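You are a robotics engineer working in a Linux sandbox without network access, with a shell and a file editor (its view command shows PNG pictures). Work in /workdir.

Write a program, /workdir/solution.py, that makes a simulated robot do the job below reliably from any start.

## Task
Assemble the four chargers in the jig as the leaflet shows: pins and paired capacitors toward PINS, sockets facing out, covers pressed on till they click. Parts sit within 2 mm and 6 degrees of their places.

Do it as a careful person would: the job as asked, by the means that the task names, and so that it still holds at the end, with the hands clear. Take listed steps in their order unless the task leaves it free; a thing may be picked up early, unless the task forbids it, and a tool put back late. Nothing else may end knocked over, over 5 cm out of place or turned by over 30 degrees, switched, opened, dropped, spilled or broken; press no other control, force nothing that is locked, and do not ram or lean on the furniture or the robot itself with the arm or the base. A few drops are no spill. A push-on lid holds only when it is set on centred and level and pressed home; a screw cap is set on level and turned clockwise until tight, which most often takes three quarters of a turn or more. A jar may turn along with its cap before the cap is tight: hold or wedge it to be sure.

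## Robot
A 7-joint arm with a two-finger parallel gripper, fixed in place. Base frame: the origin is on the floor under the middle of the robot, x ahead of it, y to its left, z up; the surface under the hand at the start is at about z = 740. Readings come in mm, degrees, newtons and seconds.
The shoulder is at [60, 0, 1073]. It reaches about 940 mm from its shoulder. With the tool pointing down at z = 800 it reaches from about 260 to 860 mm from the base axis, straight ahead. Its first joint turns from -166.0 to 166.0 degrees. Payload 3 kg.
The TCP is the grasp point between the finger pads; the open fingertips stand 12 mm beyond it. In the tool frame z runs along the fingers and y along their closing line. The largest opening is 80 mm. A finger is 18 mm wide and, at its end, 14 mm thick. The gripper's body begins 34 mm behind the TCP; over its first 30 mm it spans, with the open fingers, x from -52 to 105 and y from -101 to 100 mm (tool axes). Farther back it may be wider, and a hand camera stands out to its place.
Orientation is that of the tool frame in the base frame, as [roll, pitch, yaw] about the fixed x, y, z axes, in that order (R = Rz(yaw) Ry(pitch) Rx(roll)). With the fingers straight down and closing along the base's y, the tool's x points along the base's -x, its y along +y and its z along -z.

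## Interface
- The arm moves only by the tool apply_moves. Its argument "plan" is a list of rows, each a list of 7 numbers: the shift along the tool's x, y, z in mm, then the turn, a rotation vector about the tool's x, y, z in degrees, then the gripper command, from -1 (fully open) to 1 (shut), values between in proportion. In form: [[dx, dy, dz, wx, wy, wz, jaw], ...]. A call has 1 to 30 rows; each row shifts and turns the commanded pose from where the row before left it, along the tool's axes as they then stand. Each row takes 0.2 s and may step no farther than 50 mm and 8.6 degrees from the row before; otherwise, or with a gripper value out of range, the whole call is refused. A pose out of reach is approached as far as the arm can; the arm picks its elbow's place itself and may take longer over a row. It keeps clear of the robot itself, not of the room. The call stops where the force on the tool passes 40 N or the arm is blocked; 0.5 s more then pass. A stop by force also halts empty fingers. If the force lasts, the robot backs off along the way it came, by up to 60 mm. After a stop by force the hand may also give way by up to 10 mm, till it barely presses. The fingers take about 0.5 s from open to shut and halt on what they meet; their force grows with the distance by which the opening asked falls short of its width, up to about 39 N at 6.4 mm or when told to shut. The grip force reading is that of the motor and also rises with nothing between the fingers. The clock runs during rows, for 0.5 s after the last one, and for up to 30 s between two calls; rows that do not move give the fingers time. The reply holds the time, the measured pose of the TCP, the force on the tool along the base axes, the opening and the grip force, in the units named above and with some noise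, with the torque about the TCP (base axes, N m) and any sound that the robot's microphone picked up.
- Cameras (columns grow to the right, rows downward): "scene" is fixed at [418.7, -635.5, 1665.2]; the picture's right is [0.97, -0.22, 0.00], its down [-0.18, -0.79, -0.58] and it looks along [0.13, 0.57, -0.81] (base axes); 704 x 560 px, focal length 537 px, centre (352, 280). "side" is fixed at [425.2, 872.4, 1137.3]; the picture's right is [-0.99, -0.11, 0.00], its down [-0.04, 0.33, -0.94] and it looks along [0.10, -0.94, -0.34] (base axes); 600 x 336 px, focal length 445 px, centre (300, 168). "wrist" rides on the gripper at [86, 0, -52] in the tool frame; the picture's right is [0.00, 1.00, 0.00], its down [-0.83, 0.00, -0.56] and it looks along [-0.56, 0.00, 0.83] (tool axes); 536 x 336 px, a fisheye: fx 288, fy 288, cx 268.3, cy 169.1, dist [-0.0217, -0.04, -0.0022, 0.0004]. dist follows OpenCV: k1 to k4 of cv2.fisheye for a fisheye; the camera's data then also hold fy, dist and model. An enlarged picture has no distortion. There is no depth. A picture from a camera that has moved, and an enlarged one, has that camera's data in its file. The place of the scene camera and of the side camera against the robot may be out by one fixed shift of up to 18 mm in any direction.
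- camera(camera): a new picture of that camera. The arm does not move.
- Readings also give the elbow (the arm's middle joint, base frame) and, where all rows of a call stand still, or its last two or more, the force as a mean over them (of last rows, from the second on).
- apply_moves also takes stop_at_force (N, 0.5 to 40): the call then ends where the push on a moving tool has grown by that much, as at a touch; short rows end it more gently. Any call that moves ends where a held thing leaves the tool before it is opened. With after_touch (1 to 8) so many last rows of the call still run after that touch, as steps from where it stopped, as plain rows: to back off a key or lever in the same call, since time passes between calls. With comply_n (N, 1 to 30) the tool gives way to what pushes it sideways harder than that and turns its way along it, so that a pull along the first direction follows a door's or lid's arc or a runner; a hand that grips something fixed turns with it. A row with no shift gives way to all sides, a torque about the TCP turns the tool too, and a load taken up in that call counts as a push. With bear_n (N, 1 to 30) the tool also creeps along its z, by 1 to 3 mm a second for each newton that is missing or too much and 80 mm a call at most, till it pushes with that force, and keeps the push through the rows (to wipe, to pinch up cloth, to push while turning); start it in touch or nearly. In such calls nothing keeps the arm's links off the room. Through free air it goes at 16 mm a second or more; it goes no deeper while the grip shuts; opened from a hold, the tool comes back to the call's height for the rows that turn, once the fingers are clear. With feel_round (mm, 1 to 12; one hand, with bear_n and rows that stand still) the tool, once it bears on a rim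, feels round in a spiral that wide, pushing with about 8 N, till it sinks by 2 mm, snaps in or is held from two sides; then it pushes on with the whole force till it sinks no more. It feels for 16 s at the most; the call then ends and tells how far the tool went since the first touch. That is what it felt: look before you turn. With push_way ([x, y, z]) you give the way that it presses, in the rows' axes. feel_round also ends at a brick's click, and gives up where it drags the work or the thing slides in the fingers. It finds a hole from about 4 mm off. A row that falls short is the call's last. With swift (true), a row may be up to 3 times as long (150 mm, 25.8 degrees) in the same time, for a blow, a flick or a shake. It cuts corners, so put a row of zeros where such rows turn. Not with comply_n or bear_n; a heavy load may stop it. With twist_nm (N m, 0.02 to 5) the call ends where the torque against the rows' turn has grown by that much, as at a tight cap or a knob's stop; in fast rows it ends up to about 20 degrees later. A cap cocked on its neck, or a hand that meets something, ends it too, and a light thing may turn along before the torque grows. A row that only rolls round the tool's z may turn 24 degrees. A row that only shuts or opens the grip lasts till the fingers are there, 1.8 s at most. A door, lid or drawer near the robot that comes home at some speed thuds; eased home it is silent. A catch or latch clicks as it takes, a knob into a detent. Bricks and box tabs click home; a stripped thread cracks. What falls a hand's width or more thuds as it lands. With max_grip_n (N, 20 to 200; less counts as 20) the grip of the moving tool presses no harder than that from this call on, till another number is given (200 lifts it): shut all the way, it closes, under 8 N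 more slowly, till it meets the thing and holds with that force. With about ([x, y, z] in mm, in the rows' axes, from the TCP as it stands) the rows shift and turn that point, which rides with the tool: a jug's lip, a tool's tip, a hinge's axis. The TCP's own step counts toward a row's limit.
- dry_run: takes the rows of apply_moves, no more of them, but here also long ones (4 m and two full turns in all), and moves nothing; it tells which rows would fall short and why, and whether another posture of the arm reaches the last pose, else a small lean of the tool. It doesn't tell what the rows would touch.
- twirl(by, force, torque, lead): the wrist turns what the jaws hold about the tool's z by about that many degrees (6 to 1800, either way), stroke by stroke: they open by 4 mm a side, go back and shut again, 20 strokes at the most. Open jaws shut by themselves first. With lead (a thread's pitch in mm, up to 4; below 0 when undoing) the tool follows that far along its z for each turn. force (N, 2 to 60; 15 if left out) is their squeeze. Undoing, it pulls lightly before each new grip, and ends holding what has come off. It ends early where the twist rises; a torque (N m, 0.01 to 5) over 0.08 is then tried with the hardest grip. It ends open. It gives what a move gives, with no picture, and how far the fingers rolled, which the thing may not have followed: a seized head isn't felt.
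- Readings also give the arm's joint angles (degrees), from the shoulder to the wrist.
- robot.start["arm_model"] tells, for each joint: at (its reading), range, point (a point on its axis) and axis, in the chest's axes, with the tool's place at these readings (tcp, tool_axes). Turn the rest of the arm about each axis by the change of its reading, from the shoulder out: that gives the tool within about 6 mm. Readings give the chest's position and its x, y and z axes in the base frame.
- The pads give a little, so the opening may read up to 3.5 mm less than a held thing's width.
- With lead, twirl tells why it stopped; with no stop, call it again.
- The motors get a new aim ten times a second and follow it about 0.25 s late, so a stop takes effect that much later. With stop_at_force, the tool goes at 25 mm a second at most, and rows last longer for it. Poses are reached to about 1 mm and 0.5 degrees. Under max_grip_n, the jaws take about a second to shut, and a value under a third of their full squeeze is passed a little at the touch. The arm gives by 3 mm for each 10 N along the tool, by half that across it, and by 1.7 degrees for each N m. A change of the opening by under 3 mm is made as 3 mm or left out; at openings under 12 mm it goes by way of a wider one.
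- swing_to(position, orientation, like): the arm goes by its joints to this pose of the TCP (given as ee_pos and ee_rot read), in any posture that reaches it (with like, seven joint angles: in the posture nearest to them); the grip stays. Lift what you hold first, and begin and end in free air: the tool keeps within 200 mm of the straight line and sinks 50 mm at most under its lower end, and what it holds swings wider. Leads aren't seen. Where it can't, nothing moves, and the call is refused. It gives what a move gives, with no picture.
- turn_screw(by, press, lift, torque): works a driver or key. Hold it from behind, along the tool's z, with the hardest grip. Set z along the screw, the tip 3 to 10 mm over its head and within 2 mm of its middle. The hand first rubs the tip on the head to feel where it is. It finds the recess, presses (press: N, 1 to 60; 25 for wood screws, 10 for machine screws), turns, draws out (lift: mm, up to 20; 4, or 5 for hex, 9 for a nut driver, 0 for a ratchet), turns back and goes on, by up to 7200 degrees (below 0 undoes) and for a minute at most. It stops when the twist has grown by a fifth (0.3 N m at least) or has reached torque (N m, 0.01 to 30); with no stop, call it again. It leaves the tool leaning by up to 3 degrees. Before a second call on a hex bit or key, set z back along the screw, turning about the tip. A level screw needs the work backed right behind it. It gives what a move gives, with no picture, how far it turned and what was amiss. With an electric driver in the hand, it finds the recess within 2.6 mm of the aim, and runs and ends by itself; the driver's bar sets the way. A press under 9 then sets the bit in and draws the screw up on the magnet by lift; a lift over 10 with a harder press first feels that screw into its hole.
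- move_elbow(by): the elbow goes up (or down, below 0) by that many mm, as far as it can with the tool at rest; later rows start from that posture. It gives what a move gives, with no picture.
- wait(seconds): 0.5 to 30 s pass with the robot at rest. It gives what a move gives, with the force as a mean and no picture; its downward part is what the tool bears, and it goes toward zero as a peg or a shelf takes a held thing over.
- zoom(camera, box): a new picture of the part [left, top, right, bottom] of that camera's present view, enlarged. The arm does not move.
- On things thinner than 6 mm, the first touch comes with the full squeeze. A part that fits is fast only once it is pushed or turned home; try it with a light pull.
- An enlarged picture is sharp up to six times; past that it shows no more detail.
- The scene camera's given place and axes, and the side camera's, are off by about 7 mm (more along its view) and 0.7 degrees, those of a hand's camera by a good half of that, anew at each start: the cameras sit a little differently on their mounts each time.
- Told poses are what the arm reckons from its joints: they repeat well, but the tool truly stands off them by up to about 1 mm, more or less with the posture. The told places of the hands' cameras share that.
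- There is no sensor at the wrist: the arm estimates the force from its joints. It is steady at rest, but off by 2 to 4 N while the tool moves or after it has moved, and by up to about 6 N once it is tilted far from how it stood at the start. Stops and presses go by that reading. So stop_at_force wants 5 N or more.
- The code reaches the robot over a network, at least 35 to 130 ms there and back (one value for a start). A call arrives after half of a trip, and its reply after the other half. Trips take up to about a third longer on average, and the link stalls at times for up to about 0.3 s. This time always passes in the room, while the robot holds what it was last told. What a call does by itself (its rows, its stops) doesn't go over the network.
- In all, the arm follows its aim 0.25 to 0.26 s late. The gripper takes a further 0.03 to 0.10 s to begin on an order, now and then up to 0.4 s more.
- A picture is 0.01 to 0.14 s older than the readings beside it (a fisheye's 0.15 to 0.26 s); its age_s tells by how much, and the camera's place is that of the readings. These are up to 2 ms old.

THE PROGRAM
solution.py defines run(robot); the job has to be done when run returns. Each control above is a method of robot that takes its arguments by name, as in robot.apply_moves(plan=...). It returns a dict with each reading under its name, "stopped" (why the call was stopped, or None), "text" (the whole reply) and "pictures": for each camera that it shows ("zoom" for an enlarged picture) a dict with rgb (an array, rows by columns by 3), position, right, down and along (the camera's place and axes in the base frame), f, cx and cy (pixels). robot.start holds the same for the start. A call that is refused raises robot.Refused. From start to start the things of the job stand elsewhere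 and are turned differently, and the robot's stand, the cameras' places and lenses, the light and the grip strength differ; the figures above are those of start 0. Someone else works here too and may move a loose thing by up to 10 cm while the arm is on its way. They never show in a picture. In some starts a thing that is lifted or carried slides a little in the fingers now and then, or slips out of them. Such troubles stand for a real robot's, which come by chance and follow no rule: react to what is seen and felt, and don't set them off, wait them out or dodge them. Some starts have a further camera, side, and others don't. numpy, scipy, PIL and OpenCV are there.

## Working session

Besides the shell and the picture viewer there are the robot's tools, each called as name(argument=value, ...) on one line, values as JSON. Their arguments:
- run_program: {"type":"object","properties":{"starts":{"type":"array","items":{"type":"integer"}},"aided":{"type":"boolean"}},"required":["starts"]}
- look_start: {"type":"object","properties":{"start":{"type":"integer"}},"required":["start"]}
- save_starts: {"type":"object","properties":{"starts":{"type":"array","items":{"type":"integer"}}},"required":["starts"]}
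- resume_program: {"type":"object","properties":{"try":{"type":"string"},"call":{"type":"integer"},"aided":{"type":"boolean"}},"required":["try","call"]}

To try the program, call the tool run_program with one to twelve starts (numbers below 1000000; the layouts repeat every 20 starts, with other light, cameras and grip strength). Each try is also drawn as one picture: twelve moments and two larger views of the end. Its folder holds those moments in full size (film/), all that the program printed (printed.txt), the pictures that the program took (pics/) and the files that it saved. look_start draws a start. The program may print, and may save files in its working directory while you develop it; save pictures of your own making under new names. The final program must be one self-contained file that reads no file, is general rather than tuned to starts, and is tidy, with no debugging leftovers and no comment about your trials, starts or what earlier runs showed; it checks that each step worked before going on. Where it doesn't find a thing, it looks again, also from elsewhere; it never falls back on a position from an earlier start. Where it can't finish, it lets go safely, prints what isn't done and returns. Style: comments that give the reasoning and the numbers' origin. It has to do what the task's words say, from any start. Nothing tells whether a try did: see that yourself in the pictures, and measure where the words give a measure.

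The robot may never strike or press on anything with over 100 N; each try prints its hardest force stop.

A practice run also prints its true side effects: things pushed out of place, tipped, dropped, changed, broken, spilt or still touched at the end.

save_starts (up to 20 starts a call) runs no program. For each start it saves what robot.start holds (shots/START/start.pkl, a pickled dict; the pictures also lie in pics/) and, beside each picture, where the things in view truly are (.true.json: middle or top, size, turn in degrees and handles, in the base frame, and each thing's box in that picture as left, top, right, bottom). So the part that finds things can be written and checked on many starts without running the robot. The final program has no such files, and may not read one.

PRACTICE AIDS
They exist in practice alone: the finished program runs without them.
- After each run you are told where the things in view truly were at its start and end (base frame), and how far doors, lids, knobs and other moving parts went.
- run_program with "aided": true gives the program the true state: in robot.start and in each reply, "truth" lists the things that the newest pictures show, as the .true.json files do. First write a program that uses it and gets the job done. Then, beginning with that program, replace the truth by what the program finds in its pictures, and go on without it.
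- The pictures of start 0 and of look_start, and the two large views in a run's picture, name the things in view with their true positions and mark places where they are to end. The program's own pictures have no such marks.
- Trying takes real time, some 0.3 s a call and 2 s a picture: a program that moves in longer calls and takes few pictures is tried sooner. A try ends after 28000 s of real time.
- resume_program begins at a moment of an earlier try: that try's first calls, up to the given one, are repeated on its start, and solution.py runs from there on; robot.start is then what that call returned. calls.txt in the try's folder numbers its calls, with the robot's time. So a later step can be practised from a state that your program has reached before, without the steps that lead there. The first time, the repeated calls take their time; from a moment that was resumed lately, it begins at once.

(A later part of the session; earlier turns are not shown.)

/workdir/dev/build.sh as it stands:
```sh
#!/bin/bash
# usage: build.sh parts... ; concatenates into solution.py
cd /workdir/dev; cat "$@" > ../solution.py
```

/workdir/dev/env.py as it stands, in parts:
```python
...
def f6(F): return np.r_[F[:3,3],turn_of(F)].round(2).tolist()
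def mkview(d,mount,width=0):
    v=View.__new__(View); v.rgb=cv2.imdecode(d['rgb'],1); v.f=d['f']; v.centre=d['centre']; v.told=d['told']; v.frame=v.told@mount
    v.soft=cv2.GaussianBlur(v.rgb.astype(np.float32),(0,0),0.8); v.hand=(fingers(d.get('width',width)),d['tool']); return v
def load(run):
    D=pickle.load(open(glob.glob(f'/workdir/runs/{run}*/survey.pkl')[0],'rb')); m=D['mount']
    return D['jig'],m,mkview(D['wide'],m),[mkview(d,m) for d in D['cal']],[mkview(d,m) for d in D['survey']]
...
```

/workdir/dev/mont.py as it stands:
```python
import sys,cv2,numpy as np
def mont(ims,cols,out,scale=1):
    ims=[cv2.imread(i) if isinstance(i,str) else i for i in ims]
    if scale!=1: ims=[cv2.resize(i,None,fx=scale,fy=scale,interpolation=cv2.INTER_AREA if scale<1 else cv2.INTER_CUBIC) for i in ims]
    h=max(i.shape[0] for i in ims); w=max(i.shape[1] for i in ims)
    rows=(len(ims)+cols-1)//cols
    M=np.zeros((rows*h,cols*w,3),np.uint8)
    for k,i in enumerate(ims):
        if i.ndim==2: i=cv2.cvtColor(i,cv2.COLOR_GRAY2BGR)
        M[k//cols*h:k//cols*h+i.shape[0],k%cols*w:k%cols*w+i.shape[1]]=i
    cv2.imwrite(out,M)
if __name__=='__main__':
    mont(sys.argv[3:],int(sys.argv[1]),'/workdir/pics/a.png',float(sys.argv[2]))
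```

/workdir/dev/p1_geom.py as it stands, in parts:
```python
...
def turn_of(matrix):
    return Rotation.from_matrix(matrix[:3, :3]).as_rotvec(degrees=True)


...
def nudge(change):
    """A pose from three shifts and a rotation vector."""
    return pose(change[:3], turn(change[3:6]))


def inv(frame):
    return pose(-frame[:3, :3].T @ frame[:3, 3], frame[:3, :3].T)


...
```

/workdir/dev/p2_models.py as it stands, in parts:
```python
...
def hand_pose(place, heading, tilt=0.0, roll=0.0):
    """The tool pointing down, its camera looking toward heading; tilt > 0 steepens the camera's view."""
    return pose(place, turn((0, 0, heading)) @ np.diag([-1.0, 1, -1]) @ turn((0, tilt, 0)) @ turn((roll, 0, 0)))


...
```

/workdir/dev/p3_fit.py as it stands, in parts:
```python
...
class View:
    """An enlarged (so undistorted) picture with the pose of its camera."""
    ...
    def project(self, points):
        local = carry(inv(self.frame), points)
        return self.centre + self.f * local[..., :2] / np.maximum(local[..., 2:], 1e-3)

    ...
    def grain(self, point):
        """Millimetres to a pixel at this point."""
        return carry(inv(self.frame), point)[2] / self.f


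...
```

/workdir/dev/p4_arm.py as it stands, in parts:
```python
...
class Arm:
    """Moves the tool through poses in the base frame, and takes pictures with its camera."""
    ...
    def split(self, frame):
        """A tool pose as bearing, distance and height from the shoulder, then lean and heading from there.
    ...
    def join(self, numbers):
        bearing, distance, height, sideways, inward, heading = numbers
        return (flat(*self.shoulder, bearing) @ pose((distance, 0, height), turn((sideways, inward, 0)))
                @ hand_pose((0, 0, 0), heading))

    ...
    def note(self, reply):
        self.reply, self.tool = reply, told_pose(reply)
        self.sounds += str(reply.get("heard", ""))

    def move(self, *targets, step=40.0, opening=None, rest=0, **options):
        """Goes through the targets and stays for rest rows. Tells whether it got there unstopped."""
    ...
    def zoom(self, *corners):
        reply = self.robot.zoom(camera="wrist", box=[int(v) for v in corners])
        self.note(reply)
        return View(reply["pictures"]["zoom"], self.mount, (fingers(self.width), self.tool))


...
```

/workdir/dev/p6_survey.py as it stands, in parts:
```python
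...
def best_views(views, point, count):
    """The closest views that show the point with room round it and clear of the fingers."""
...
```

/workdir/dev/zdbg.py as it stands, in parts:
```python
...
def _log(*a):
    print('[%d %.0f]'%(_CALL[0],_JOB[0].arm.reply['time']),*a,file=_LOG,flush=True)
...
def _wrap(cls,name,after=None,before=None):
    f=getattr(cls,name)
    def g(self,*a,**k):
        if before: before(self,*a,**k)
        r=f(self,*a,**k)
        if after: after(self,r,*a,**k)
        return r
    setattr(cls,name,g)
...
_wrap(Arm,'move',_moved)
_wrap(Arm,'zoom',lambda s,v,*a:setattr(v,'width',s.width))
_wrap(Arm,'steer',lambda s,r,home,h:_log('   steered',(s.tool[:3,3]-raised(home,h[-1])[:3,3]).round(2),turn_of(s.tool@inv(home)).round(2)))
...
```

run_program(starts=[0])

```text
start 0: the program crashed; ended at 2 s after 2 calls; force stops 0; side effects: none; picture: runs/015_start0/film.png
truly, at the start (base frame, mm): white lower shell middle [453.0, 61.0, 747.0], turned -104.0 degrees; charger board middle [600.0, 221.0, 749.0], turned 16.0 degrees; flat pin block middle [676.0, 129.0, 749.0], turned 96.0 degrees; white socket block middle [840.0, 176.0, 749.0], turned -115.0 degrees; white lower shell middle [467.0, 188.0, 747.0], turned -60.0 degrees; charger board middle [469.0, -426.0, 749.0], turned -84.0 degrees; flat pin block middle [829.0, -106.0, 749.0], turned 112.0 degrees; white socket block middle [837.0, 57.0, 749.0], turned 65.0 degrees; black lower shell middle [724.0, 338.0, 747.0], turned -51.0 degrees; charger board middle [534.0, 313.0, 749.0], turned 79.0 degrees; round pin block middle [755.0, 22.0, 749.0], turned -56.0 degrees; black socket block middle [807.0, -158.0, 749.0], turned 168.0 degrees; black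 lower shell middle [749.0, 193.0, 747.0], turned 4.0 degrees; charger board middle [751.0, -445.0, 749.0], turned -157.0 degrees; round pin block middle [737.0, -231.0, 749.0], turned -176.0 degrees; black socket block middle [400.0, -214.0, 749.0], turned -131.0 degrees
truly, at the end (base frame, mm): white lower shell middle [453.0, 61.0, 747.0], turned -104.0 degrees; charger board middle [600.0, 221.0, 749.0], turned 16.0 degrees; flat pin block middle [676.0, 129.0, 749.0], turned 96.0 degrees; white socket block middle [840.0, 176.0, 749.0], turned -115.0 degrees; white lower shell middle [467.0, 188.0, 747.0], turned -60.0 degrees; charger board middle [469.0, -426.0, 749.0], turned -84.0 degrees; flat pin block middle [829.0, -106.0, 749.0], turned 112.0 degrees; white socket block middle [837.0, 57.0, 749.0], turned 65.0 degrees; black lower shell middle [724.0, 338.0, 747.0], turned -51.0 degrees; charger board middle [534.0, 313.0, 749.0], turned 79.0 degrees; round pin block middle [755.0, 22.0, 749.0], turned -56.0 degrees; black socket block middle [807.0, -158.0, 749.0], turned 168.0 degrees; black lower shell middle [749.0, 193.0, 747.0], turned 4.0 degrees; charger board middle [751.0, -445.0, 749.0], turned -157.0 degrees; round pin block middle [737.0, -231.0, 749.0], turned -176.0 degrees; black socket block middle [400.0, -214.0, 749.0], turned -131.0 degrees
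Traceback (most recent call last):
  File "solution.py", line 1384, in run
    job.work()
    ~~~~~~~~^^
  File "solution.py", line 1367, in work
    self.find_jig()
    ~~~~~~~~~~~~~^^
  File "solution.py", line 1416, in g
    r=f(self,*a,**k)
  File "solution.py", line 1107, in find_jig
    score, jig = spot_jig(arm.zoom(30, 160, 506, 180), TABLE + PLATE)
                          ~~~~~~~~^^^^^^^^^^^^^^^^^^^
  File "solution.py", line 1416, in g
    r=f(self,*a,**k)
  File "solution.py", line 670, in zoom
    self.note(reply)
    ~~~~~~~~~^^^^^^^
  File "solution.py", line 1416, in g
    r=f(self,*a,**k)
  File "solution.py", line 602, in note
    self.reply, self.tool = reply, told_pose(reply)
                                   ~~~~~~~~~^^^^^^^
  File "solution.py", line 525, in told_pose
    return pose(reply["ee_pos"], Rotation.from_euler("xyz", reply["ee_rot"], degrees=True).as_matrix())
                ~~~~~^^^^^^^^^^
KeyError: 'ee_pos'
```

```bash
cd /workdir/dev; python - <<'E'
from env import *
class R: pass
r=R(); r.start=pickle.load(open('/workdir/shots/5/start.pkl','rb')); arm=Arm(r)
jig,m,w,cal,S=load('014_start25')
for v in cal+S[:6]: print(f6(inv(v.hand[1])@v.told@inv(arm.eye)))
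print(f6(arm.eye))
E
wc -l p?_*.py; cat /workdir/runs/015_start0/calls.txt; ls /workdir/runs/015_start0/pics
```

```text
[0.1, -0.22, -0.43, 0.14, -0.09, 0.12]
[0.34, 0.45, -0.27, -0.11, -0.15, 0.09]
[1.53, 0.78, 0.12, -0.04, 0.07, 0.13]
[1.13, -0.25, -0.15, 0.1, 0.04, 0.03]
[1.05, 0.68, 0.2, -0.06, 0.01, 0.1]
[1.26, -0.05, 0.13, 0.02, 0.12, 0.1]
[1.22, -0.12, 0.01, 0.03, 0.12, 0.1]
[1.11, 0.45, 0.45, -0.0, 0.1, 0.1]
[1.16, 0.31, 0.46, -0.02, 0.09, 0.11]
[0.58, 0.7, -0.19, -0.11, 0.06, 0.09]
[0.6, 0.58, -0.2, -0.12, 0.05, 0.11]
[85.61, -0.29, -51.35, -26.8, -26.74, 87.01]
  177 p1_geom.py
  168 p2_models.py
  170 p3_fit.py
  163 p4_arm.py
   23 p5_calib.py
  219 p6_survey.py
  150 p7_plan.py
  316 p8_job.py
 1386 total
1 1.8 s apply_moves
2 1.9 s zoom
000_scene.json
000_scene.png
000_side.json
000_side.png
000_wrist.json
000_wrist.png
002_zoom.json
002_zoom.png
```

```bash
cd /workdir/dev; python - <<'E'
s=open('p4_arm.py').read()
s=s.replace('''        self.note(reply)
        return View(''','''        return View(''')
open('p4_arm.py','w').write(s)
s=open('zdbg.py').read()
s=s.replace("_wrap(Arm,'zoom',lambda s,v,*a:setattr(v,'width',s.width))","""def _zoom(s,v,*a):
    v.width=s.width; _CALL[0]+=1
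    if _sys._getframe(2).f_code.co_name=='look': _log('    cam',f6(inv(s.tool)@v.told@inv(s.eye)))
_wrap(Arm,'zoom',_zoom)""")
open('zdbg.py','w').write(s)
E
./build.sh p[1-8]_*.py zdbg.py
```

```text
(no output)
```

run_program(starts=[0])

```text
start 0: the program crashed; ended at 1078 s after 741 calls; force stops 0; side effects: none; picture: runs/016_start0/film.png
truly, at the start (base frame, mm): white lower shell middle [453.0, 61.0, 747.0], turned -104.0 degrees; charger board middle [600.0, 221.0, 749.0], turned 16.0 degrees; flat pin block middle [676.0, 129.0, 749.0], turned 96.0 degrees; white socket block middle [840.0, 176.0, 749.0], turned -115.0 degrees; white lower shell middle [467.0, 188.0, 747.0], turned -60.0 degrees; charger board middle [469.0, -426.0, 749.0], turned -84.0 degrees; flat pin block middle [829.0, -106.0, 749.0], turned 112.0 degrees; white socket block middle [837.0, 57.0, 749.0], turned 65.0 degrees; black lower shell middle [724.0, 338.0, 747.0], turned -51.0 degrees; charger board middle [534.0, 313.0, 749.0], turned 79.0 degrees; round pin block middle [755.0, 22.0, 749.0], turned -56.0 degrees; black socket block middle [807.0, -158.0, 749.0], turned 168.0 degrees; black lower shell middle [749.0, 193.0, 747.0], turned 4.0 degrees; charger board middle [751.0, -445.0, 749.0], turned -157.0 degrees; round pin block middle [737.0, -231.0, 749.0], turned -176.0 degrees; black socket block middle [400.0, -214.0, 749.0], turned -131.0 degrees
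truly, at the end (base frame, mm): white lower shell middle [600.0, -33.0, 757.0], turned -90.0 degrees; charger board middle [601.0, -106.0, 761.0], turned -90.0 degrees; flat pin block middle [654.0, 38.0, 762.0], turned -90.0 degrees; white socket block middle [555.0, -33.0, 762.0], turned 90.0 degrees; white lower shell middle [600.0, 38.0, 757.0], turned 90.0 degrees; charger board middle [600.0, 39.0, 761.0], turned -90.0 degrees; flat pin block middle [654.0, -33.0, 762.0], turned -90.0 degrees; white socket block middle [555.0, 38.0, 762.0], turned 89.0 degrees; black lower shell middle [601.0, -106.0, 757.0], turned -90.0 degrees; charger board middle [600.0, -34.0, 761.0], turned -90.0 degrees; round pin block middle [665.0, -106.0, 762.0], turned -90.0 degrees; black socket block middle [807.0, -158.0, 749.0], turned 168.0 degrees; black lower shell middle [600.0, -178.0, 757.0], turned -90.0 degrees; charger board middle [600.0, -178.0, 761.0], turned -90.0 degrees; round pin block middle [704.0, -167.0, 753.0], turned -128.0 degrees; black socket block middle [555.0, -106.0, 762.0], turned 90.0 degrees
d one.
Nest 4: no round pin block can be seen and reached.
Nest 4: no round pin block can be seen and reached.
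Nest 4: no round pin block can be seen and reached.
Nest 4: no round pin block can be seen and reached.
Nest 2: the white socket block is not where it was.
Nest 3: the arm was stopped: out of reach.
Traceback (most recent call last):
  File "solution.py", line 1375, in work
    self.add(step[colour], nest)
    ~~~~~~~~^^^^^^^^^^^^^^^^^^^^
  File "solution.py", line 1415, in g
    r=f(self,*a,**k)
  File "solution.py", line 1348, in add
    self.pick_up(part)
    ~~~~~~~~~~~~^^^^^^
  File "solution.py", line 1415, in g
    r=f(self,*a,**k)
  File "solution.py", line 1199, in pick_up
    self.travel(raised(grasp.tool, 45), grasp.opening)
    ~~~~~~~~~~~^^^^^^^^^^^^^^^^^^^^^^^^^^^^^^^^^^^^^^^
  File "solution.py", line 1163, in travel
    arm.go(*rest, rest[-1], target, step=35 if self.held else 50, opening=opening, rest=2)
    ~~~~~~^^^^^^^^^^^^^^^^^^^^^^^^^^^^^^^^^^^^^^^^^^^^^^^^^^^^^^^^^^^^^^^^^^^^^^^^^^^^^^^^
  File "solution.py", line 626, in go
    raise Trouble("the arm was stopped: %s" % (self.reply["stopped"] or "out of reach"))
<run_path>.Trouble: the arm was stopped: out of reach

During handling of the above exception, another exception occurred:

Traceback (most recent call last):
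  File "solution.py", line 1383, in run
    job.work()
    ~~~~~~~~^^
  File "solution.py", line 1378, in work
    self.recover()
    ~~~~~~~~~~~~^^
  File "solution.py", line 1415, in g
    r=f(self,*a,**k)
  File "solution.py", line 1363, in recover
    self.look_round()
    ~~~~~~~~~~~~~~~^^
  File "solution.py", line 1415, in g
    r=f(self,*a,**k)
  File "solution.py", line 1139, in look_round
    self.travel(raised(arm.tool, max(0, self.table + 230 - arm.tool[2, 3])))
    ~~~~~~~~~~~^^^^^^^^^^^^^^^^^^^^^^^^^^^^^^^^^^^^^^^^^^^^^^^^^^^^^^^^^^^^^
  File "solution.py", line 1163, in travel
    arm.go(*rest, rest[-1], target, step=35 if self.held else 50, opening=opening, rest=2)
    ~~~~~~^^^^^^^^^^^^^^^^^^^^^^^^^^^^^^^^^^^^^^^^^^^^^^^^^^^^^^^^^^^^^^^^^^^^^^^^^^^^^^^^
  File "solution.py", line 626, in go
    raise Trouble("the arm was stopped: %s" % (self.reply["stopped"] or "out of reach"))
<run_path>.Trouble: the arm was stopped: out of reach
```

```bash
cd /workdir/runs/016_start0; cat printed.txt | head -8; wc -l log.txt; head -62 log.txt | cut -c1-130
```

```text
Nest 3: the arm was stopped: stopped in row 10: the held thing left the tool; the commanded pose is now the measured one.
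Nest 4: no round pin block can be seen and reached.
Nest 4: no round pin block can be seen and reached.
Nest 4: no round pin block can be seen and reached.
Nest 4: no round pin block can be seen and reached.
Nest 2: the white socket block is not where it was.
Nest 3: the arm was stopped: out of reach.
Traceback (most recent call last):
504 log.txt
[4 4]     cam 0.1 -0.2 0.4 0.1 -0.1 -0.0
[4 4]    fit 1 find_jig_jig 0.91 | 0.8 -0.3 -1.1 0.0 -0.0 0.3
[6 12]     cam -0.5 0.8 -0.1 0.1 -0.1 -0.0
[8 15]     cam 0.1 0.7 0.2 0.0 -0.1 -0.0
[10 19]     cam 0.9 -0.4 -0.0 0.0 0.0 -0.0
[12 23]     cam -0.6 -0.1 0.2 0.0 -0.0 -0.1
[14 27]     cam 0.2 -0.2 0.1 0.1 -0.1 -0.0
[16 32]     mv touch_plate z 762.5 err [-0.4 -0.3  5.2] 0.2 F [-5.4, 0.6, 13.2] 0.0
[17 34] jig 599.7 -69.3 750.5 -0.0 0.0 0.3 mount -2.8 1.9 -0.8 -0.1 -0.3 -0.0
[54 73]     mv go z 975.2 err [ 4.2 -0.8  0.3] 0.4 F [-0.7, 0.6, 0.2] 0.0
[56 73] survey 20 of 20 []
[56 73] ==  white shell 1
[57 92]     mv go z 801.4 err [2.9 0.4 0.1] 0.3 F [-0.4, -0.6, 1.0] 60.0
[58 92]     cam -0.6 0.5 0.2 0.1 -0.0 -0.1
[58 92]    fit 2 inspect 0.84 | -0.4 -0.3 0.5 -0.0 0.0 -0.0
[60 94]    steered [ 1.15 -0.13 -0.03] [ 0.02  0.36 -0.16]
[61 96]     mv pick_up z 757.2 err [2.6 0.7 0.4] 0.2 F [-0.4, 1.1, 0.0] 60.0
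[62 98]     mv set_opening z 757.1 err [2.6 0.6 0.3] 0.2 F [-0.2, 1.3, 0.0] 45.1
[62 98]  picked [467. 188.] cost 1 h0 side180 slew0 pitch-12 roll0 w 45.1 err 0.6 0.1 -0.4 -0.2 0.1 0.1
[66 110]     cam 0.5 -0.1 -0.3 0.1 -0.0 0.0
[66 110]    fit 3 see_hold 0.74 | 1.4 -0.4 3.2 -0.0 -0.7 -0.1
[66 110]    fit 4 line_up_jig 0.91 | 0.0 -0.0 0.1 -0.0 0.0 0.0
[68 111]     cam 0.5 -0.2 0.1 0.1 -0.0 0.0
[68 111]    fit 5 see_hold 0.73 | 0.1 -0.1 0.4 -0.0 -0.0 0.0
[68 111]    fit 6 line_up_jig 0.94 | -0.1 -0.0 -0.1 -0.0 -0.0 -0.0
[72 116]    steered [ 0.14 -0.39 -0.14] [ 0.12 -0.28 -0.13]
[73 117]     mv lower z 775.9 err [ 1.5 -0.6  0.2] 0.5 F [-1.2, -0.1, 0.6] 45.1
[74 118]     mv lower z 773.4 err [ 1.4 -0.7  0.2] 0.5 F [-1.1, 0.6, 0.3] 45.1
[75 119]     mv lower z 774.5 err [ 1.6 -0.8  0.6] 0.5 F [-1.2, 0.9, 0.1] 45.1
[76 121]     mv lower z 771.0 err [ 1.1 -0.6  1.3] 0.4 F [-0.1, 0.5, 2.9] 45.1
[76 121]  lowered [-0.3 -0.3 -0.1]
[80 125]     cam 0.6 -0.4 -0.1 0.0 0.0 0.0
[80 125]    fit 7 release 0.78 | -0.6 -0.2 -0.3 -0.0 -0.0 -0.0
[80 125] ==  white shell 2
[83 130]     cam 0.0 -0.2 -0.1 0.1 -0.0 -0.0
[83 130]    fit 8 inspect 0.87 | -0.1 0.7 0.9 -0.0 0.0 -0.1
[85 132]    steered [ 0.74  0.51 -0.09] [-0.19  0.05 -0.14]
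[87 135]  picked [452.  61.] cost 2 h0 side180 slew0 pitch12 roll0 w 45.1 err 0.2 -0.4 -0.2 -0.2 0.1 0.4
[90 140]     cam 0.5 -0.1 0.2 0.1 -0.1 0.0
[90 140]    fit 9 see_hold 0.74 | 0.5 -0.3 -0.0 0.3 -0.1 -0.2
[90 140]    fit 10 line_up_jig 0.78 | 0.2 -0.2 -0.1 -0.0 0.0 -0.0
[92 142]     cam 0.2 -0.1 0.4 0.1 -0.0 0.0
[92 142]    fit 11 see_hold 0.74 | -0.3 -0.0 0.2 0.1 0.1 -0.0
[92 142]    fit 12 line_up_jig 0.83 | 0.3 -0.1 -0.3 -0.0 0.0 0.0
[96 146]    steered [-0.26 -0.24  0.31] [-0.24  0.04 -0.12]
[97 148]     mv lower z 771.7 err [0.2 0.  0. ] 0.4 F [0.1, 0.3, -0.8] 45.1
[98 149]     mv lower z 769.3 err [ 0.9 -0.3  0.1] 0.3 F [0.1, 0.7, 0.7] 45.1
[99 150]     mv lower z 770.1 err [ 0.8 -0.3  0.2] 0.4 F [0.2, 0.2, 0.2] 45.1
[100 151]     mv lower z 766.7 err [ 0.9 -0.3  1. ] 0.4 F [0.4, 0.4, 2.1] 45.1
[100 151]  lowered [ 0.5 -0.1 -0.4]
[104 155]     cam 0.5 -0.0 0.2 0.1 -0.0 -0.0
[104 155]    fit 13 release 0.79 | 0.6 -0.0 -0.0 0.1 -0.0 -0.1
[104 155] ==  black shell 3
[105 160]     mv go z 800.2 err [ 3.7 -1.4 -0.1] 0.6 F [-1.1, -0.5, 0.2] 60.0
[106 160]     cam 0.5 0.3 0.3 0.1 -0.0 0.0
[106 160]    fit 14 inspect 0.72 | 0.5 -0.0 -0.4 -0.0 0.0 -0.1
[107 161]     mv go z 786.9 err [ 3.4 -1.7 -0. ] 0.5 F [0.3, -0.9, 0.6] 60.0
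[108 162]     mv go z 776.7 err [ 3.9 -1.4 -0.2] 0.4 F [-0.1, 0.4, 0.0] 60.0
[108 162]    steered [ 1.85 -0.38 -0.21] [-0.03 -0.28 -0.12]
[109 164]     mv pick_up z 754.4 err [ 3.6 -1.1 -0.6] 0.3 F [0.8, 0.0, 0.5] 60.0
[110 165]     mv set_opening z 754.4 err [ 3.3 -1.  -0.6] 0.4 F [-0.5, -0.2, 0.6] 45.1
[110 165]  picked [723. 338.] cost 0 h0 side0 slew0 pitch0 roll0 w 45.1 err -0.3 0.1 0.5 -0.2 0.2 0.0
```

```bash
cd /workdir/runs/016_start0; grep -v ' cam \| mv lower' log.txt | awk '/==  round pin block 3/{p=1} p' | cut -c1-150 | head -90
```

```text
[317 480] ==  round pin block 3
[319 485]    fit 80 inspect 0.60 | 0.8 -0.2 -0.6 -0.0 0.0 0.4
[321 488]    steered [-0.48 -0.06  0.36] [ 0.11 -0.09 -0.02]
[323 491]  picked [ 737. -230.] cost 0 h0 side180 slew0 pitch0 roll0 w 32.9 err 0.2 -0.5 0.1 0.1 -0.1 0.0
[325 492]   ! stopped in row 10: the held thing left the tool; the commanded pose is now the measured one None [0.3, 0.7, 0.2] 0.0 
[325 495] RECOVER the arm was stopped: stopped in row 10: the held thing left the tool; the commanded pose is now the measured one
[365 542]     mv go z 974.9 err [ 2.7 -1.1  0. ] 0.4 F [-0.3, 1.3, -0.3] 0.0
[367 542] survey 9 of 10 ['round pin block']
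[367 542] ==  round pin block 3
[370 558]    fit 81 inspect 0.55 | 0.0 0.2 0.1 -0.0 0.0 0.1
[372 560]    steered [ 0.77 -0.42  0.25] [-0.16 -0.11  0.02]
[374 564]  picked [754.  22.] cost 0 h0 side0 slew0 pitch0 roll0 w 32.9 err 0.5 -0.1 -0.2 -0.0 -0.3 -0.0
[377 568]    fit 82 see_hold 0.65 | 0.3 -0.5 -0.4 0.0 1.1 0.1
[377 568]    fit 83 line_up_jig 0.87 | -0.2 -0.4 -0.0 -0.0 0.0 0.0
[377 568]    fit 84 line_up 0.67 | 0.3 0.1 0.1 0.0 -0.0 0.0
[379 570]    fit 85 see_hold 0.63 | 0.1 -0.2 0.0 0.0 -0.0 0.1
[379 570]    fit 86 line_up_jig 0.94 | -0.5 -0.3 -0.1 -0.0 -0.0 -0.0
[379 570]    fit 87 line_up 0.75 | -0.2 -0.1 0.0 0.0 -0.0 -0.0
[383 574]    steered [ 0.14  0.25 -0.31] [0.05 0.07 0.19]
[387 580]  lowered [ 0.2  0.1 -0.1]
[391 584]    fit 88 release 0.61 | 0.0 -0.2 -0.1 -0.1 1.0 -0.0
[391 584] ==  round pin block 4
[391 584] RECOVER no round pin block can be seen and reached
[403 599]     mv go z 964.3 err [2.  0.2 1.7] 0.4 F [1.0, -0.8, 1.1] 0.0
[406 602]     mv go z 969.8 err [ 2.8 -1.3  1.3] 0.3 F [-0.3, -1.2, 0.9] 0.0
[412 607]     mv go z 970.0 err [-0.9 -1.9  1.5] 0.3 F [0.9, -0.7, -0.6] 0.0
[415 610]     mv go z 970.6 err [-2.7 -0.7  2.1] 0.2 F [0.5, -1.2, -1.2] 0.0
[418 616]     mv go z 977.2 err [-2.7 -0.2  2.3] 0.6 F [-0.5, 0.7, -0.5] 0.0
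[421 619]     mv go z 976.4 err [-0.9 -2.   1.5] 0.5 F [-0.3, 0.5, 0.5] 0.0
[424 621]     mv go z 975.8 err [ 1.7 -2.7  0.9] 0.7 F [0.2, 1.9, 0.9] 0.0
[427 624]     mv go z 975.3 err [ 3.  -2.6  0.4] 0.6 F [0.1, 0.3, 0.7] 0.0
[430 626]     mv go z 975.0 err [ 5.2 -1.7  0.1] 0.6 F [1.3, 0.6, 1.0] 0.0
[432 626] survey 8 of 9 ['round pin block']
[432 626] ==  round pin block 4
[432 626] RECOVER no round pin block can be seen and reached
[433 634]     mv recover z 990.0 err [ 5.9 -1.7  0.1] 0.6 F [-0.5, 0.3, -0.3] 0.0
[434 636]     mv go z 990.0 err [ 5.  -2.1  0. ] 0.5 F [-1.5, 0.4, 0.9] 0.0
[442 651]     mv go z 964.5 err [ 3.  -0.7  1.9] 0.8 F [-0.4, -2.1, -0.8] 0.0
[445 653]     mv go z 964.3 err [4.8 0.2 1.7] 0.8 F [-0.2, -0.8, 0.5] 0.0
[448 656]     mv go z 969.3 err [ 5.9 -2.4  0.8] 0.7 F [0.5, 0.0, -0.7] 0.0
[451 658]     mv go z 970.1 err [ 2.8 -3.1  1.6] 0.6 F [0.3, 0.4, -1.7] 0.0
[454 661]     mv go z 970.2 err [-0.4 -2.5  1.7] 0.7 F [1.1, 0.1, 1.1] 0.0
[457 664]     mv go z 971.7 err [-3.1 -1.3  3.2] 0.4 F [1.4, 0.0, -0.5] 0.0
[460 670]     mv go z 978.3 err [-3.3 -0.8  3.4] 0.9 F [0.1, 0.3, 0.5] 0.0
[463 673]     mv go z 977.1 err [-0.3 -3.1  2.2] 0.7 F [0.0, 0.3, -2.0] 0.0
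[466 676]     mv go z 975.5 err [ 2.7 -4.1  0.6] 1.0 F [0.0, 1.1, 0.0] 0.0
[469 678]     mv go z 975.4 err [ 5.9 -4.3  0.5] 0.6 F [0.1, -0.9, 0.6] 0.0
[472 681]     mv go z 974.2 err [ 9.  -3.4 -0.7] 0.9 F [-0.1, 0.1, 1.2] 0.0
[474 681] survey 8 of 9 ['round pin block']
[474 681] ==  round pin block 4
[474 681] RECOVER no round pin block can be seen and reached
[475 688]     mv recover z 989.6 err [ 8.6 -3.3 -0.3] 0.9 F [0.1, -0.4, 0.8] 0.0
[476 691]     mv go z 988.9 err [ 9.3 -3.3 -0.7] 0.5 F [-0.5, -0.5, 0.7] 0.0
[478 700]     mv go z 965.6 err [-0.7  1.7  3. ] 0.7 F [-0.2, -0.7, -0.8] 0.0
[484 705]     mv go z 964.1 err [ 4.4 -0.5  1.5] 1.0 F [0.0, -0.5, 1.1] 0.0
[487 708]     mv go z 963.8 err [7.  0.4 1.2] 0.7 F [-1.0, -1.3, 0.2] 0.0
[490 710]     mv go z 967.9 err [ 8.3 -2.8 -0.6] 0.7 F [-0.3, -0.8, 1.1] 0.0
[493 713]     mv go z 968.7 err [ 3.8 -4.8  0.2] 0.8 F [-0.9, -1.4, 2.3] 0.0
[496 716]     mv go z 970.1 err [-0.1 -3.3  1.6] 0.9 F [-0.7, 0.5, -0.3] 0.0
[499 718]     mv go z 971.9 err [-3.9 -1.   3.4] 1.0 F [0.0, -0.4, 0.1] 0.0
[502 725]     mv go z 978.9 err [-4.1 -1.2  4. ] 1.0 F [0.1, 0.9, 2.0] 0.0
[505 728]     mv go z 976.7 err [-1.1 -3.4  1.8] 1.1 F [0.0, 0.9, 1.1] 0.0
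[508 730]     mv go z 975.3 err [ 2.5 -5.   0.4] 1.0 F [-0.6, 0.2, 0.3] 0.0
[511 733]     mv go z 974.5 err [ 7.2 -5.3 -0.4] 1.0 F [-0.5, 0.8, 1.1] 0.0
[514 735]     mv go z 974.0 err [11.1 -3.9 -0.9] 0.8 F [-1.9, 0.6, 0.0] 0.0
[516 735] survey 8 of 9 ['round pin block']
[516 735] ==  round pin block 4
[516 735] RECOVER no round pin block can be seen and reached
[517 742]     mv recover z 988.3 err [11.1 -4.  -1.6] 0.9 F [-0.4, 1.6, 0.4] 0.0
[518 744]     mv go z 986.8 err [11.8 -4.3 -1.5] 0.9 F [0.0, 0.1, -0.2] 0.0
[520 754]     mv go z 966.5 err [-1.   3.   3.9] 1.1 F [1.4, -0.5, 0.1] 0.0
[523 756]     mv go z 965.4 err [2.7 0.3 2.8] 0.8 F [0.8, -0.4, -0.6] 0.0
[526 759]     mv go z 964.3 err [ 6.3 -0.5  1.7] 1.1 F [0.5, -0.9, 1.3] 0.0
[529 762]     mv go z 963.9 err [9.6 0.9 1.3] 1.0 F [0.1, -0.5, 0.2] 0.0
[532 764]     mv go z 968.2 err [11.3 -3.2 -0.3] 1.0 F [1.4, 0.3, 1.1] 0.0
[535 766]     mv go z 969.4 err [ 6.  -5.6  0.9] 1.0 F [-0.3, -1.4, 0.2] 0.0
[538 769]     mv go z 971.2 err [ 0.3 -4.   2.7] 1.4 F [-0.2, 0.1, 0.3] 0.0
[541 772]     mv go z 973.4 err [-4.6 -0.9  4.9] 1.2 F [0.5, -1.1, -1.0] 0.0
[544 779]     mv go z 980.2 err [-4.9 -1.4  5.3] 1.4 F [-1.0, 1.7, -1.0] 0.0
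[547 781]     mv go z 977.7 err [-1.2 -4.3  2.8] 1.5 F [-0.6, 0.8, -0.2] 0.0
[550 784]     mv go z 976.2 err [ 4.6 -6.4  1.3] 1.3 F [-0.4, 1.3, 0.5] 0.0
[553 786]     mv go z 974.3 err [ 9.9 -6.6 -0.6] 1.3 F [0.5, 0.1, -0.3] 0.0
[556 788]     mv go z 973.1 err [14.4 -3.7 -1.8] 1.4 F [-0.4, 0.2, 1.4] 0.0
[558 788] survey 8 of 9 ['round pin block']
[558 788] ==  white socket block 1
[560 805]     mv go z 810.0 err [ 7.5 -8.1 -0.1] 1.3 F [-0.4, 0.7, 0.3] 48.2
[561 805]    fit 89 inspect 0.75 | -0.0 0.1 0.1 -0.0 0.0 0.2
[562 806]     mv go z 797.3 err [ 7.5 -8.4  0. ] 1.4 F [-1.7, 0.8, 0.8] 48.2
[563 808]     mv go z 787.3 err [ 7.3 -8.5  0. ] 1.2 F [-0.6, -0.1, 0.3] 48.2
[563 808]    steered [ 2.75 -3.48  0.05] [ 0.04  0.09 -0.3 ]
```

```bash
cd /workdir/runs/016_start0; grep -v ' cam \| mv ' log.txt | awk '/==  white socket block 1/{p=1} p' | cut -c1-150; grep -c JAMMED log.txt; grep 'release' log.txt | cut -c1-80; sed -n 320,326p calls.txt; ls pics | sed -n 1,400p | tr '\n' ' ' | cut -c1-300
```

```text
[558 788] ==  white socket block 1
[561 805]    fit 89 inspect 0.75 | -0.0 0.1 0.1 -0.0 0.0 0.2
[563 808]    steered [ 2.75 -3.48  0.05] [ 0.04  0.09 -0.3 ]
[565 811]  picked [836.  58.] cost 0 h0 side0 slew0 pitch-4 roll0 w 32.9 err -2.1 -1.0 0.3 -0.1 0.1 0.3
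[568 817]    fit 90 see_hold 0.80 | -0.4 -0.3 -0.2 0.5 1.4 -1.1
[568 817]    fit 91 line_up_jig 0.85 | 0.1 0.0 -0.2 -0.0 0.0 0.0
[568 817]    fit 92 line_up 0.75 | 0.1 -0.1 0.0 -0.0 0.0 -0.2
[570 819]    fit 93 see_hold 0.80 | 0.1 -0.1 -0.1 0.2 -0.1 -0.1
[570 819]    fit 94 line_up_jig 0.76 | 0.0 0.0 -0.1 -0.0 0.0 -0.0
[570 819]    fit 95 line_up 0.75 | 0.1 0.0 -0.1 -0.0 0.0 0.0
[574 824]    steered [-0.14  0.21 -1.26] [ 0.05  0.05 -0.12]
[578 829]  lowered [-0.   0.   0.4]
[582 833]    fit 96 release 0.68 | 0.7 0.2 0.1 0.2 0.2 -0.4
[582 833] ==  white socket block 2
[584 841]    fit 97 inspect 0.83 | -0.2 1.1 -0.0 0.0 0.0 0.1
[586 845]    fit 98 inspect 0.75 | 0.7 1.0 -0.1 0.0 0.0 0.1
[588 850]    fit 99 inspect 0.93 | -0.4 -1.2 0.2 0.0 0.0 0.1
[590 854]    fit 100 inspect 0.76 | 0.3 1.3 -0.1 0.0 0.0 -0.0
[592 856]    steered [ 4.23 -2.95 -0.67] [ 0.    0.   -0.56]
[594 860]  picked [838. 176.] cost 29 h2 side180 slew-10 pitch-24 roll10 w 12.0 err 0.8 -2.2 -0.0 -0.0 0.1 -0.1
[597 866]   ! stopped in row 7: the force on the tool changed by as much as was asked; the commanded pose now lies on the row's line, as far along as 
[599 871]  SET DOWN 700.6 143.2 740.5 -0.0 -0.0 -160.0
[601 877]    fit 101 inspect 0.28 | -5.9 -3.9 0.2 0.0 -0.0 0.2
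[601 877] RECOVER the white socket block is not where it was
[642 922] survey 7 of 8 ['round pin block']
[642 922] ==  white socket block 2
[644 930]    fit 102 inspect 0.85 | -0.2 -0.3 -0.3 0.0 0.0 2.0
[646 937]    fit 103 inspect 0.85 | 0.6 0.4 -0.0 0.0 -0.0 0.2
[648 940]    steered [ 0.63 -0.45  0.86] [-0.09 -0.03  0.11]
[650 943]  picked [709. 136.] cost 0 h0 side180 slew0 pitch0 roll0 w 33.1 err -0.5 -0.5 0.0 0.1 -0.0 -0.1
[653 951]    fit 104 see_hold 0.76 | -1.3 0.1 2.7 0.0 1.0 -0.0
[653 951]    fit 105 line_up_jig 0.87 | -0.1 0.6 -0.4 -0.0 -0.0 -0.1
[653 951]    fit 106 line_up 0.78 | -0.8 0.5 0.1 0.0 0.0 -0.1
[655 952]    fit 107 see_hold 0.79 | -0.1 0.2 0.0 -0.0 -0.0 -0.0
[655 952]    fit 108 line_up_jig 0.91 | 0.0 0.3 -0.3 -0.0 -0.0 -0.0
[655 952]    fit 109 line_up 0.80 | -0.1 -0.0 -0.1 0.0 -0.0 0.0
[659 957]    steered [-0.2   0.01  0.02] [0.09 0.22 0.03]
[663 962]  lowered [ 0.1 -0.2  0.4]
[667 966]    fit 110 release 0.73 | -0.1 0.2 -0.1 -0.0 -0.2 -0.0
[667 966] ==  black socket block 3
[669 971]    fit 111 inspect 0.82 | 0.5 0.1 0.5 -0.0 0.0 1.2
[671 973]    steered [0.59 0.14 0.05] [-0.08  0.2  -0.25]
[673 976]  picked [ 400. -214.] cost 1 h0 side0 slew0 pitch-12 roll0 w 32.9 err -0.1 0.0 -0.1 -0.0 0.2 -0.1
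[676 986]    fit 112 see_hold 0.74 | 1.9 -0.4 -0.8 0.1 -4.0 -0.0
[676 986]    fit 113 line_up_jig 0.90 | -0.1 0.3 0.5 -0.0 -0.0 0.0
[676 986]    fit 114 line_up 0.63 | 0.3 0.2 0.0 0.0 0.0 0.0
[678 988]    fit 115 see_hold 0.70 | 0.3 0.1 -0.1 0.0 -0.1 -0.0
[678 988]    fit 116 line_up_jig 0.80 | 0.1 0.3 0.4 -0.0 0.0 0.0
[678 988]    fit 117 line_up 0.64 | -0.1 -0.1 -0.1 -0.0 0.0 -0.2
[682 992]    steered [ 0.14 -0.28  0.28] [-0.18 -0.28  0.32]
[686 998]  lowered [-0.9  0.3  0.7]
[690 1002]    fit 118 release 0.60 | -0.3 0.4 0.5 -0.1 0.8 -0.0
[690 1002] ==  white cover 1
[692 1006]    fit 119 inspect 0.67 | 0.2 -0.3 0.9 0.0 0.0 0.0
[694 1008]    steered [-0.8  -0.38 -0.33] [-0.09 -0.3  -0.06]
[696 1012]  picked [ 581. -386.] cost 0 h0 side180 slew0 pitch0 roll0 w 45.1 err -0.1 -0.7 -0.2 -0.0 0.2 0.1
[699 1018]    fit 120 see_hold 0.70 | -0.9 -0.7 -0.1 0.2 0.1 -0.2
[699 1018]    fit 121 line_up_jig 0.89 | 0.8 0.5 0.9 0.0 0.0 0.1
[699 1018]    fit 122 line_up 0.82 | 0.5 0.1 0.1 0.0 0.0 -0.2
[701 1020]    fit 123 see_hold 0.70 | 0.2 -0.0 0.0 -0.0 -0.1 0.1
[701 1020]    fit 124 line_up_jig 0.87 | 0.6 0.5 0.9 0.0 0.0 0.0
[701 1020]    fit 125 line_up 0.83 | 0.1 0.0 0.0 0.0 -0.0 -0.0
[705 1024]    steered [ 0.18 -0.25  0.18] [-0.15 -0.12 -0.24]
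[709 1030]  lowered [-0.  -0.3  2. ]
[710 1030]   ! None snap [-8.7, -0.4, 27.1] 45.1 
[714 1037]    fit 126 release 0.61 | 0.2 0.4 1.2 -0.0 -0.7 0.2
[714 1037] ==  white cover 2
[716 1041]    fit 127 inspect 0.68 | 0.0 -0.6 1.2 0.0 0.0 -0.0
[718 1044]    steered [-0.4  -0.15 -0.82] [-0.09 -0.28 -0.  ]
[720 1047]  picked [ 596. -282.] cost 0 h0 side180 slew0 pitch0 roll0 w 45.4 err -0.0 0.3 0.0 0.1 0.1 0.3
[723 1052]    fit 128 see_hold 0.74 | -0.7 -0.6 0.4 0.0 0.2 -0.5
[723 1052]    fit 129 line_up_jig 0.83 | 0.7 0.5 0.8 0.0 -0.0 0.0
[723 1052]    fit 130 line_up 0.81 | 0.3 -0.0 0.0 0.0 -0.0 -0.0
[725 1054]    fit 131 see_hold 0.73 | 0.3 0.5 0.2 -0.0 -0.1 0.1
[725 1054]    fit 132 line_up_jig 0.84 | 0.5 0.6 0.7 0.0 0.0 0.0
[725 1054]    fit 133 line_up 0.81 | 0.0 0.1 0.0 -0.0 -0.0 0.0
[729 1058]    steered [ 0.45  0.17 -0.47] [-0.11 -0.06  0.05]
[733 1063]  lowered [0.1 0.5 2.2]
[734 1063]   ! None snap [-7.5, 2.3, 27.6] 45.1 
[738 1071]    fit 134 release 0.64 | 0.6 0.4 1.3 -0.0 -0.7 0.1
[738 1071] ==  black cover 3
[739 1071]   ! None None [1.0, -0.3, 1.6] 60.2 REACH
[739 1075] RECOVER the arm was stopped: out of reach
[741 1076]   ! None None [0.0, -0.4, 1.0] 60.2 REACH
0
[80 125]    fit 7 release 0.78 | -0.6 -0.2 -0.3 -0.0 -0.0 -0.0
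[104 155]    fit 13 release 0.79 | 0.6 -0.0 -0.0 0.1 -0.0 -0.1
[127 187]    fit 19 release 0.75 | 0.2 -0.6 -0.2 0.2 -0.1 0.0
[150 219]    fit 25 release 0.77 | -0.2 -0.3 -0.1 0.2 -0.2 -0.0
[173 251]    fit 33 release 0.55 | -0.6 0.2 -0.0 -0.1 -0.1 0.0
[197 286]    fit 41 release 0.57 | 0.1 -0.0 0.1 -0.2 0.2 -0.2
[220 319]    fit 49 release 0.66 | -0.2 0.5 0.1 -0.1 -0.1 -0.1
[271 409]    fit 63 release 0.66 | -1.1 0.5 0.1 -0.0 -0.1 0.1
[294 443]    fit 71 release 0.76 | 0.2 -0.3 0.1 -0.0 -0.0 -0.4
[317 480]    fit 79 release 0.77 | -0.6 0.2 0.0 -0.1 -0.5 -0.2
[391 584]    fit 88 release 0.61 | 0.0 -0.2 -0.1 -0.1 1.0 -0.0
[579 830]     mv release z 777.3 err [ 7.1 -2.6  0.3] 1.1 F [0.1, 1.0, 1.0] 32.9
[582 833]    fit 96 release 0.68 | 0.7 0.2 0.1 0.2 0.2 -0.4
[667 966]    fit 110 release 0.73 | -0.1 0.2 -0.1 -0.0 -0.2 -0.0
[690 1002]    fit 118 release 0.60 | -0.3 0.4 0.5 -0.1 0.8 -0.0
[714 1037]    fit 126 release 0.61 | 0.2 0.4 1.2 -0.0 -0.7 0.2
[738 1071]    fit 134 release 0.64 | 0.6 0.4 1.3 -0.0 -0.7 0.1
320 486.9 s apply_moves
321 487.9 s apply_moves
322 489.7 s apply_moves
323 491.1 s apply_moves
324 492.5 s apply_moves
325 495.0 s apply_moves
326 496.4 s apply_moves
000_scene.json 000_scene.png 000_side.json 000_side.png 000_wrist.json 000_wrist.png 002_zoom.json 002_zoom.png 004_zoom.json 004_zoom.png 007_zoom.json 007_zoom.png 009_zoom.json 009_zoom.png 012_zoom.json 012_zoom.png 014_zoom.json 014_zoom.png 017_zoom.json 017_zoom.png 024_zoom.json 024_zoom.png
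```

```bash
cd /workdir/dev; cat >> env.py <<'E'
def load2(run,k=1):
    D=pickle.load(open(glob.glob(f'/workdir/runs/{run}*/survey{k}.pkl')[0],'rb')); m=D['mount']
    return D['jig'],m,[mkview(d,m) for d in D['survey']],D
def crops(S,P,n=6,r=45,size=220):
    out=[]
    for v in best_views(S,np.array(P,float),n):
        c=v.project(np.array(P,float)); h=r/v.grain(np.array(P,float)); M=np.array([[size/2/h,0,size/2-c[0]*size/2/h],[0,size/2/h,size/2-c[1]*size/2/h]])
        out.append(cv2.warpAffine(v.rgb[...,::-1].copy(),M,(size,size),flags=cv2.INTER_CUBIC))
    return out
E
python - <<'E'
from env import *
jig,m,S,D=load2('016',2)
mont(crops(S,(704,-167,753)),6,'/workdir/pics/a.png')
E
```

```text
(no output)
```

View /workdir/pics/a.png

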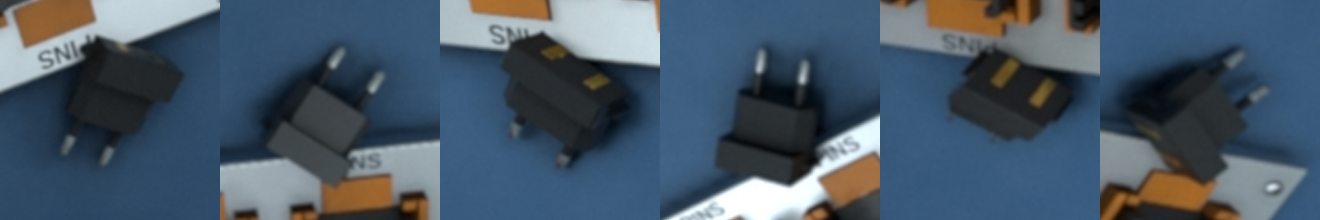

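```bash
cd /workdir/dev; cat > x4.py <<'E'
def f6(F): return ' '.join('%.1f'%v for v in np.r_[F[:3,3],turn_of(F)])
def run(robot):
    np.set_printoptions(suppress=True,precision=2)
    a=Arm(robot); F=open('log.txt','w')
    def P(*x): print(*x,file=F,flush=True)
    def raw(rows):
        r=robot.apply_moves(plan=rows); a.note(r); return r
    t0=a.tool
    for k in range(3): raw([[0.04,0,0,0,0,0.04,-1]]*30)
    P('tiny',f6(inv(t0)@a.tool)); a.aim=a.tool; t0=a.tool
    for k in range(3):
        raw([[10,0,0,0,0,6,-1]]*15)
        back=inv(np.linalg.matrix_power(nudge([10,0,0,0,0,6]),1))
        raw([[*map(float,back[:3,3]),0,0,-6,-1]]*15+[[0,0,0,0,0,0,-1]]*2); P('loop',f6(inv(t0)@a.tool))
    for k in range(3):
        raw([[10,0,0,0,0,6,-1]]*15); raw([[0,0,0,0,0,-6,-1]]*15); M=np.linalg.matrix_power(nudge([10,0,0,0,0,6]),15)[:3,3]
        raw([[*map(float,-M/5),0,0,0,-1]]*5+[[0,0,0,0,0,0,-1]]*2); P('loop2',f6(inv(t0)@a.tool))
    a.aim=a.tool
    a.move(hand_pose((700,0,1000),0),rest=2)
    a.move(hand_pose((880,0,1020),0),rest=2); P(a.reply['text'][:500]); P(f6(a.tool)); t0=a.tool
    r=raw([[20,0,0,0,0,0,-1]]*4+[[0,0,0,0,0,0,-1]]*2); P(f6(a.tool),'reach' in r['text'])
    a.aim=a.tool
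    a.move(hand_pose((600,0,1000),0),rest=2); P(f6(a.tool)); a.aim=a.tool
    a.move(hand_pose((600,0,900),-110),rest=2); P(a.split(a.tool),a.reply['joint angles'])
    P(robot.dry_run(plan=[[0,0,0,0,0,5,-1]]*12))
    r=raw([[0,0,0,0,0,5,-1]]*12); P(r['text'][:400]); P(a.split(a.tool),a.reply['joint angles'])
    r=raw([[0,0,0,0,0,-5,-1]]*12); P(a.split(a.tool),a.reply['joint angles'])
E
./build.sh p[1-4]_*.py x4.py
```

```text
(no output)
```

run_program(starts=[0])

```text
start 0: the program ran to its end; ended at 90 s after 26 calls; force stops 0; side effects: none; picture: runs/017_start0/film.png
truly, at the start (base frame, mm): white lower shell middle [453.0, 61.0, 747.0], turned -104.0 degrees; charger board middle [600.0, 221.0, 749.0], turned 16.0 degrees; flat pin block middle [676.0, 129.0, 749.0], turned 96.0 degrees; white socket block middle [840.0, 176.0, 749.0], turned -115.0 degrees; white lower shell middle [467.0, 188.0, 747.0], turned -60.0 degrees; charger board middle [469.0, -426.0, 749.0], turned -84.0 degrees; flat pin block middle [829.0, -106.0, 749.0], turned 112.0 degrees; white socket block middle [837.0, 57.0, 749.0], turned 65.0 degrees; black lower shell middle [724.0, 338.0, 747.0], turned -51.0 degrees; charger board middle [534.0, 313.0, 749.0], turned 79.0 degrees; round pin block middle [755.0, 22.0, 749.0], turned -56.0 degrees; black socket block middle [807.0, -158.0, 749.0], turned 168.0 degrees; black lower shell middle [749.0, 193.0, 747.0], turned 4.0 degrees; charger board middle [751.0, -445.0, 749.0], turned -157.0 degrees; round pin block middle [737.0, -231.0, 749.0], turned -176.0 degrees; black socket block middle [400.0, -214.0, 749.0], turned -131.0 degrees
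truly, at the end (base frame, mm): white lower shell middle [453.0, 61.0, 747.0], turned -104.0 degrees; charger board middle [600.0, 221.0, 749.0], turned 16.0 degrees; flat pin block middle [676.0, 129.0, 749.0], turned 96.0 degrees; white socket block middle [840.0, 176.0, 749.0], turned -115.0 degrees; white lower shell middle [467.0, 188.0, 747.0], turned -60.0 degrees; charger board middle [469.0, -426.0, 749.0], turned -84.0 degrees; flat pin block middle [829.0, -106.0, 749.0], turned 112.0 degrees; white socket block middle [837.0, 57.0, 749.0], turned 65.0 degrees; black lower shell middle [724.0, 338.0, 747.0], turned -51.0 degrees; charger board middle [534.0, 313.0, 749.0], turned 79.0 degrees; round pin block middle [755.0, 22.0, 749.0], turned -56.0 degrees; black socket block middle [807.0, -158.0, 749.0], turned 168.0 degrees; black lower shell middle [749.0, 193.0, 747.0], turned 4.0 degrees; charger board middle [751.0, -445.0, 749.0], turned -157.0 degrees; round pin block middle [737.0, -231.0, 749.0], turned -176.0 degrees; black socket block middle [400.0, -214.0, 749.0], turned -131.0 degrees
```

```bash
cat /workdir/runs/017_start0/log.txt | cut -c1-900
```

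```text
tiny -0.1 -0.2 -0.1 -0.0 0.0 3.5
loop 0.6 0.5 0.0 -0.1 0.2 0.1
loop 1.5 0.0 0.4 0.1 -0.1 0.3
loop 2.1 0.2 0.0 -0.2 0.1 0.2
loop2 2.5 -0.0 0.3 -0.1 0.2 0.1
loop2 2.0 0.1 0.0 -0.1 0.1 0.3
loop2 1.9 0.1 0.2 -0.1 0.2 0.2
time: 75.2
ee_pos: [851.7, 0.8, 1017.6]
ee_rot: [-179.9, 0.1, 180.0]
force: [1.4, 0.4, 0.7]
wrist_torque: [-0.13, 0.26, 0.19]
width: 79.9
finger_force: 0.0
joint angles: [1.1, 63.3, -3.8, 26.7, 3.3, 90.0, -0.6]
elbow: [378.8, 0.9, 1140.9]
out of reach, approached as far as the arm can: row 5 (row 5: the arm is stretched; short by 29.0 mm and 0.0 degrees)
joints allow a turn about the tool's z of: [120.0, -210.0]
chest position: [-0.1, -0.1, 1073.0]
chest axes: [[1.0, 0.0, 0.0], [0.0, 1.0, 0.0], 
851.7 0.8 1017.6 0.0 179.9 -0.2
771.6 0.4 1017.9 -0.2 179.8 0.0 False
599.6 -0.0 1000.0 -0.2 179.8 0.2
[  -0.03  540.2  -173.5    -0.02    0.22 -110.17] [13.8, 13.8, -13.7, 129.0, 5.2, 37.8, 106.5]
{'stopped': None, 'text': 'would fall short: row 12 (row 12: joint 7 at its end (1 is at the shoulder); short by 0.0 mm and 5.0 degrees; another posture of the arm reaches the last pose)', 'would fall short': 'row 12 (row 12: joint 7 at its end (1 is at the shoulder); short by 0.0 mm and 5.0 degrees; another posture of the arm reaches the last pose)', 'pictures': {}}
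time: 86.6
ee_pos: [600.5, 0.3, 899.8]
ee_rot: [179.8, 0.3, 14.7]
force: [0.7, -0.2, 0.4]
wrist_torque: [0.04, 0.1, 0.05]
width: 79.9
finger_force: 0.0
joint angles: [75.7, 90.4, -94.4, 122.2, 87.6, 93.9, 118.7]
elbow: [218.1, 286.0, 1076.9]
out of reach, approached as far as the arm can: row 12 (row 12: joint 7 at its end (1 is at the shoulder); short by 0.0 mm and 5.0 degrees)
joints allow a tur
[   0.04  540.6  -173.2    -0.27    0.24  194.66] [75.7, 90.4, -94.4, 122.2, 87.6, 93.9, 118.7]
[   0.02  540.1  -173.6    -0.07    0.12 -105.42] [76.2, 80.4, -90.5, 122.5, 81.5, 85.3, 59.4]
```

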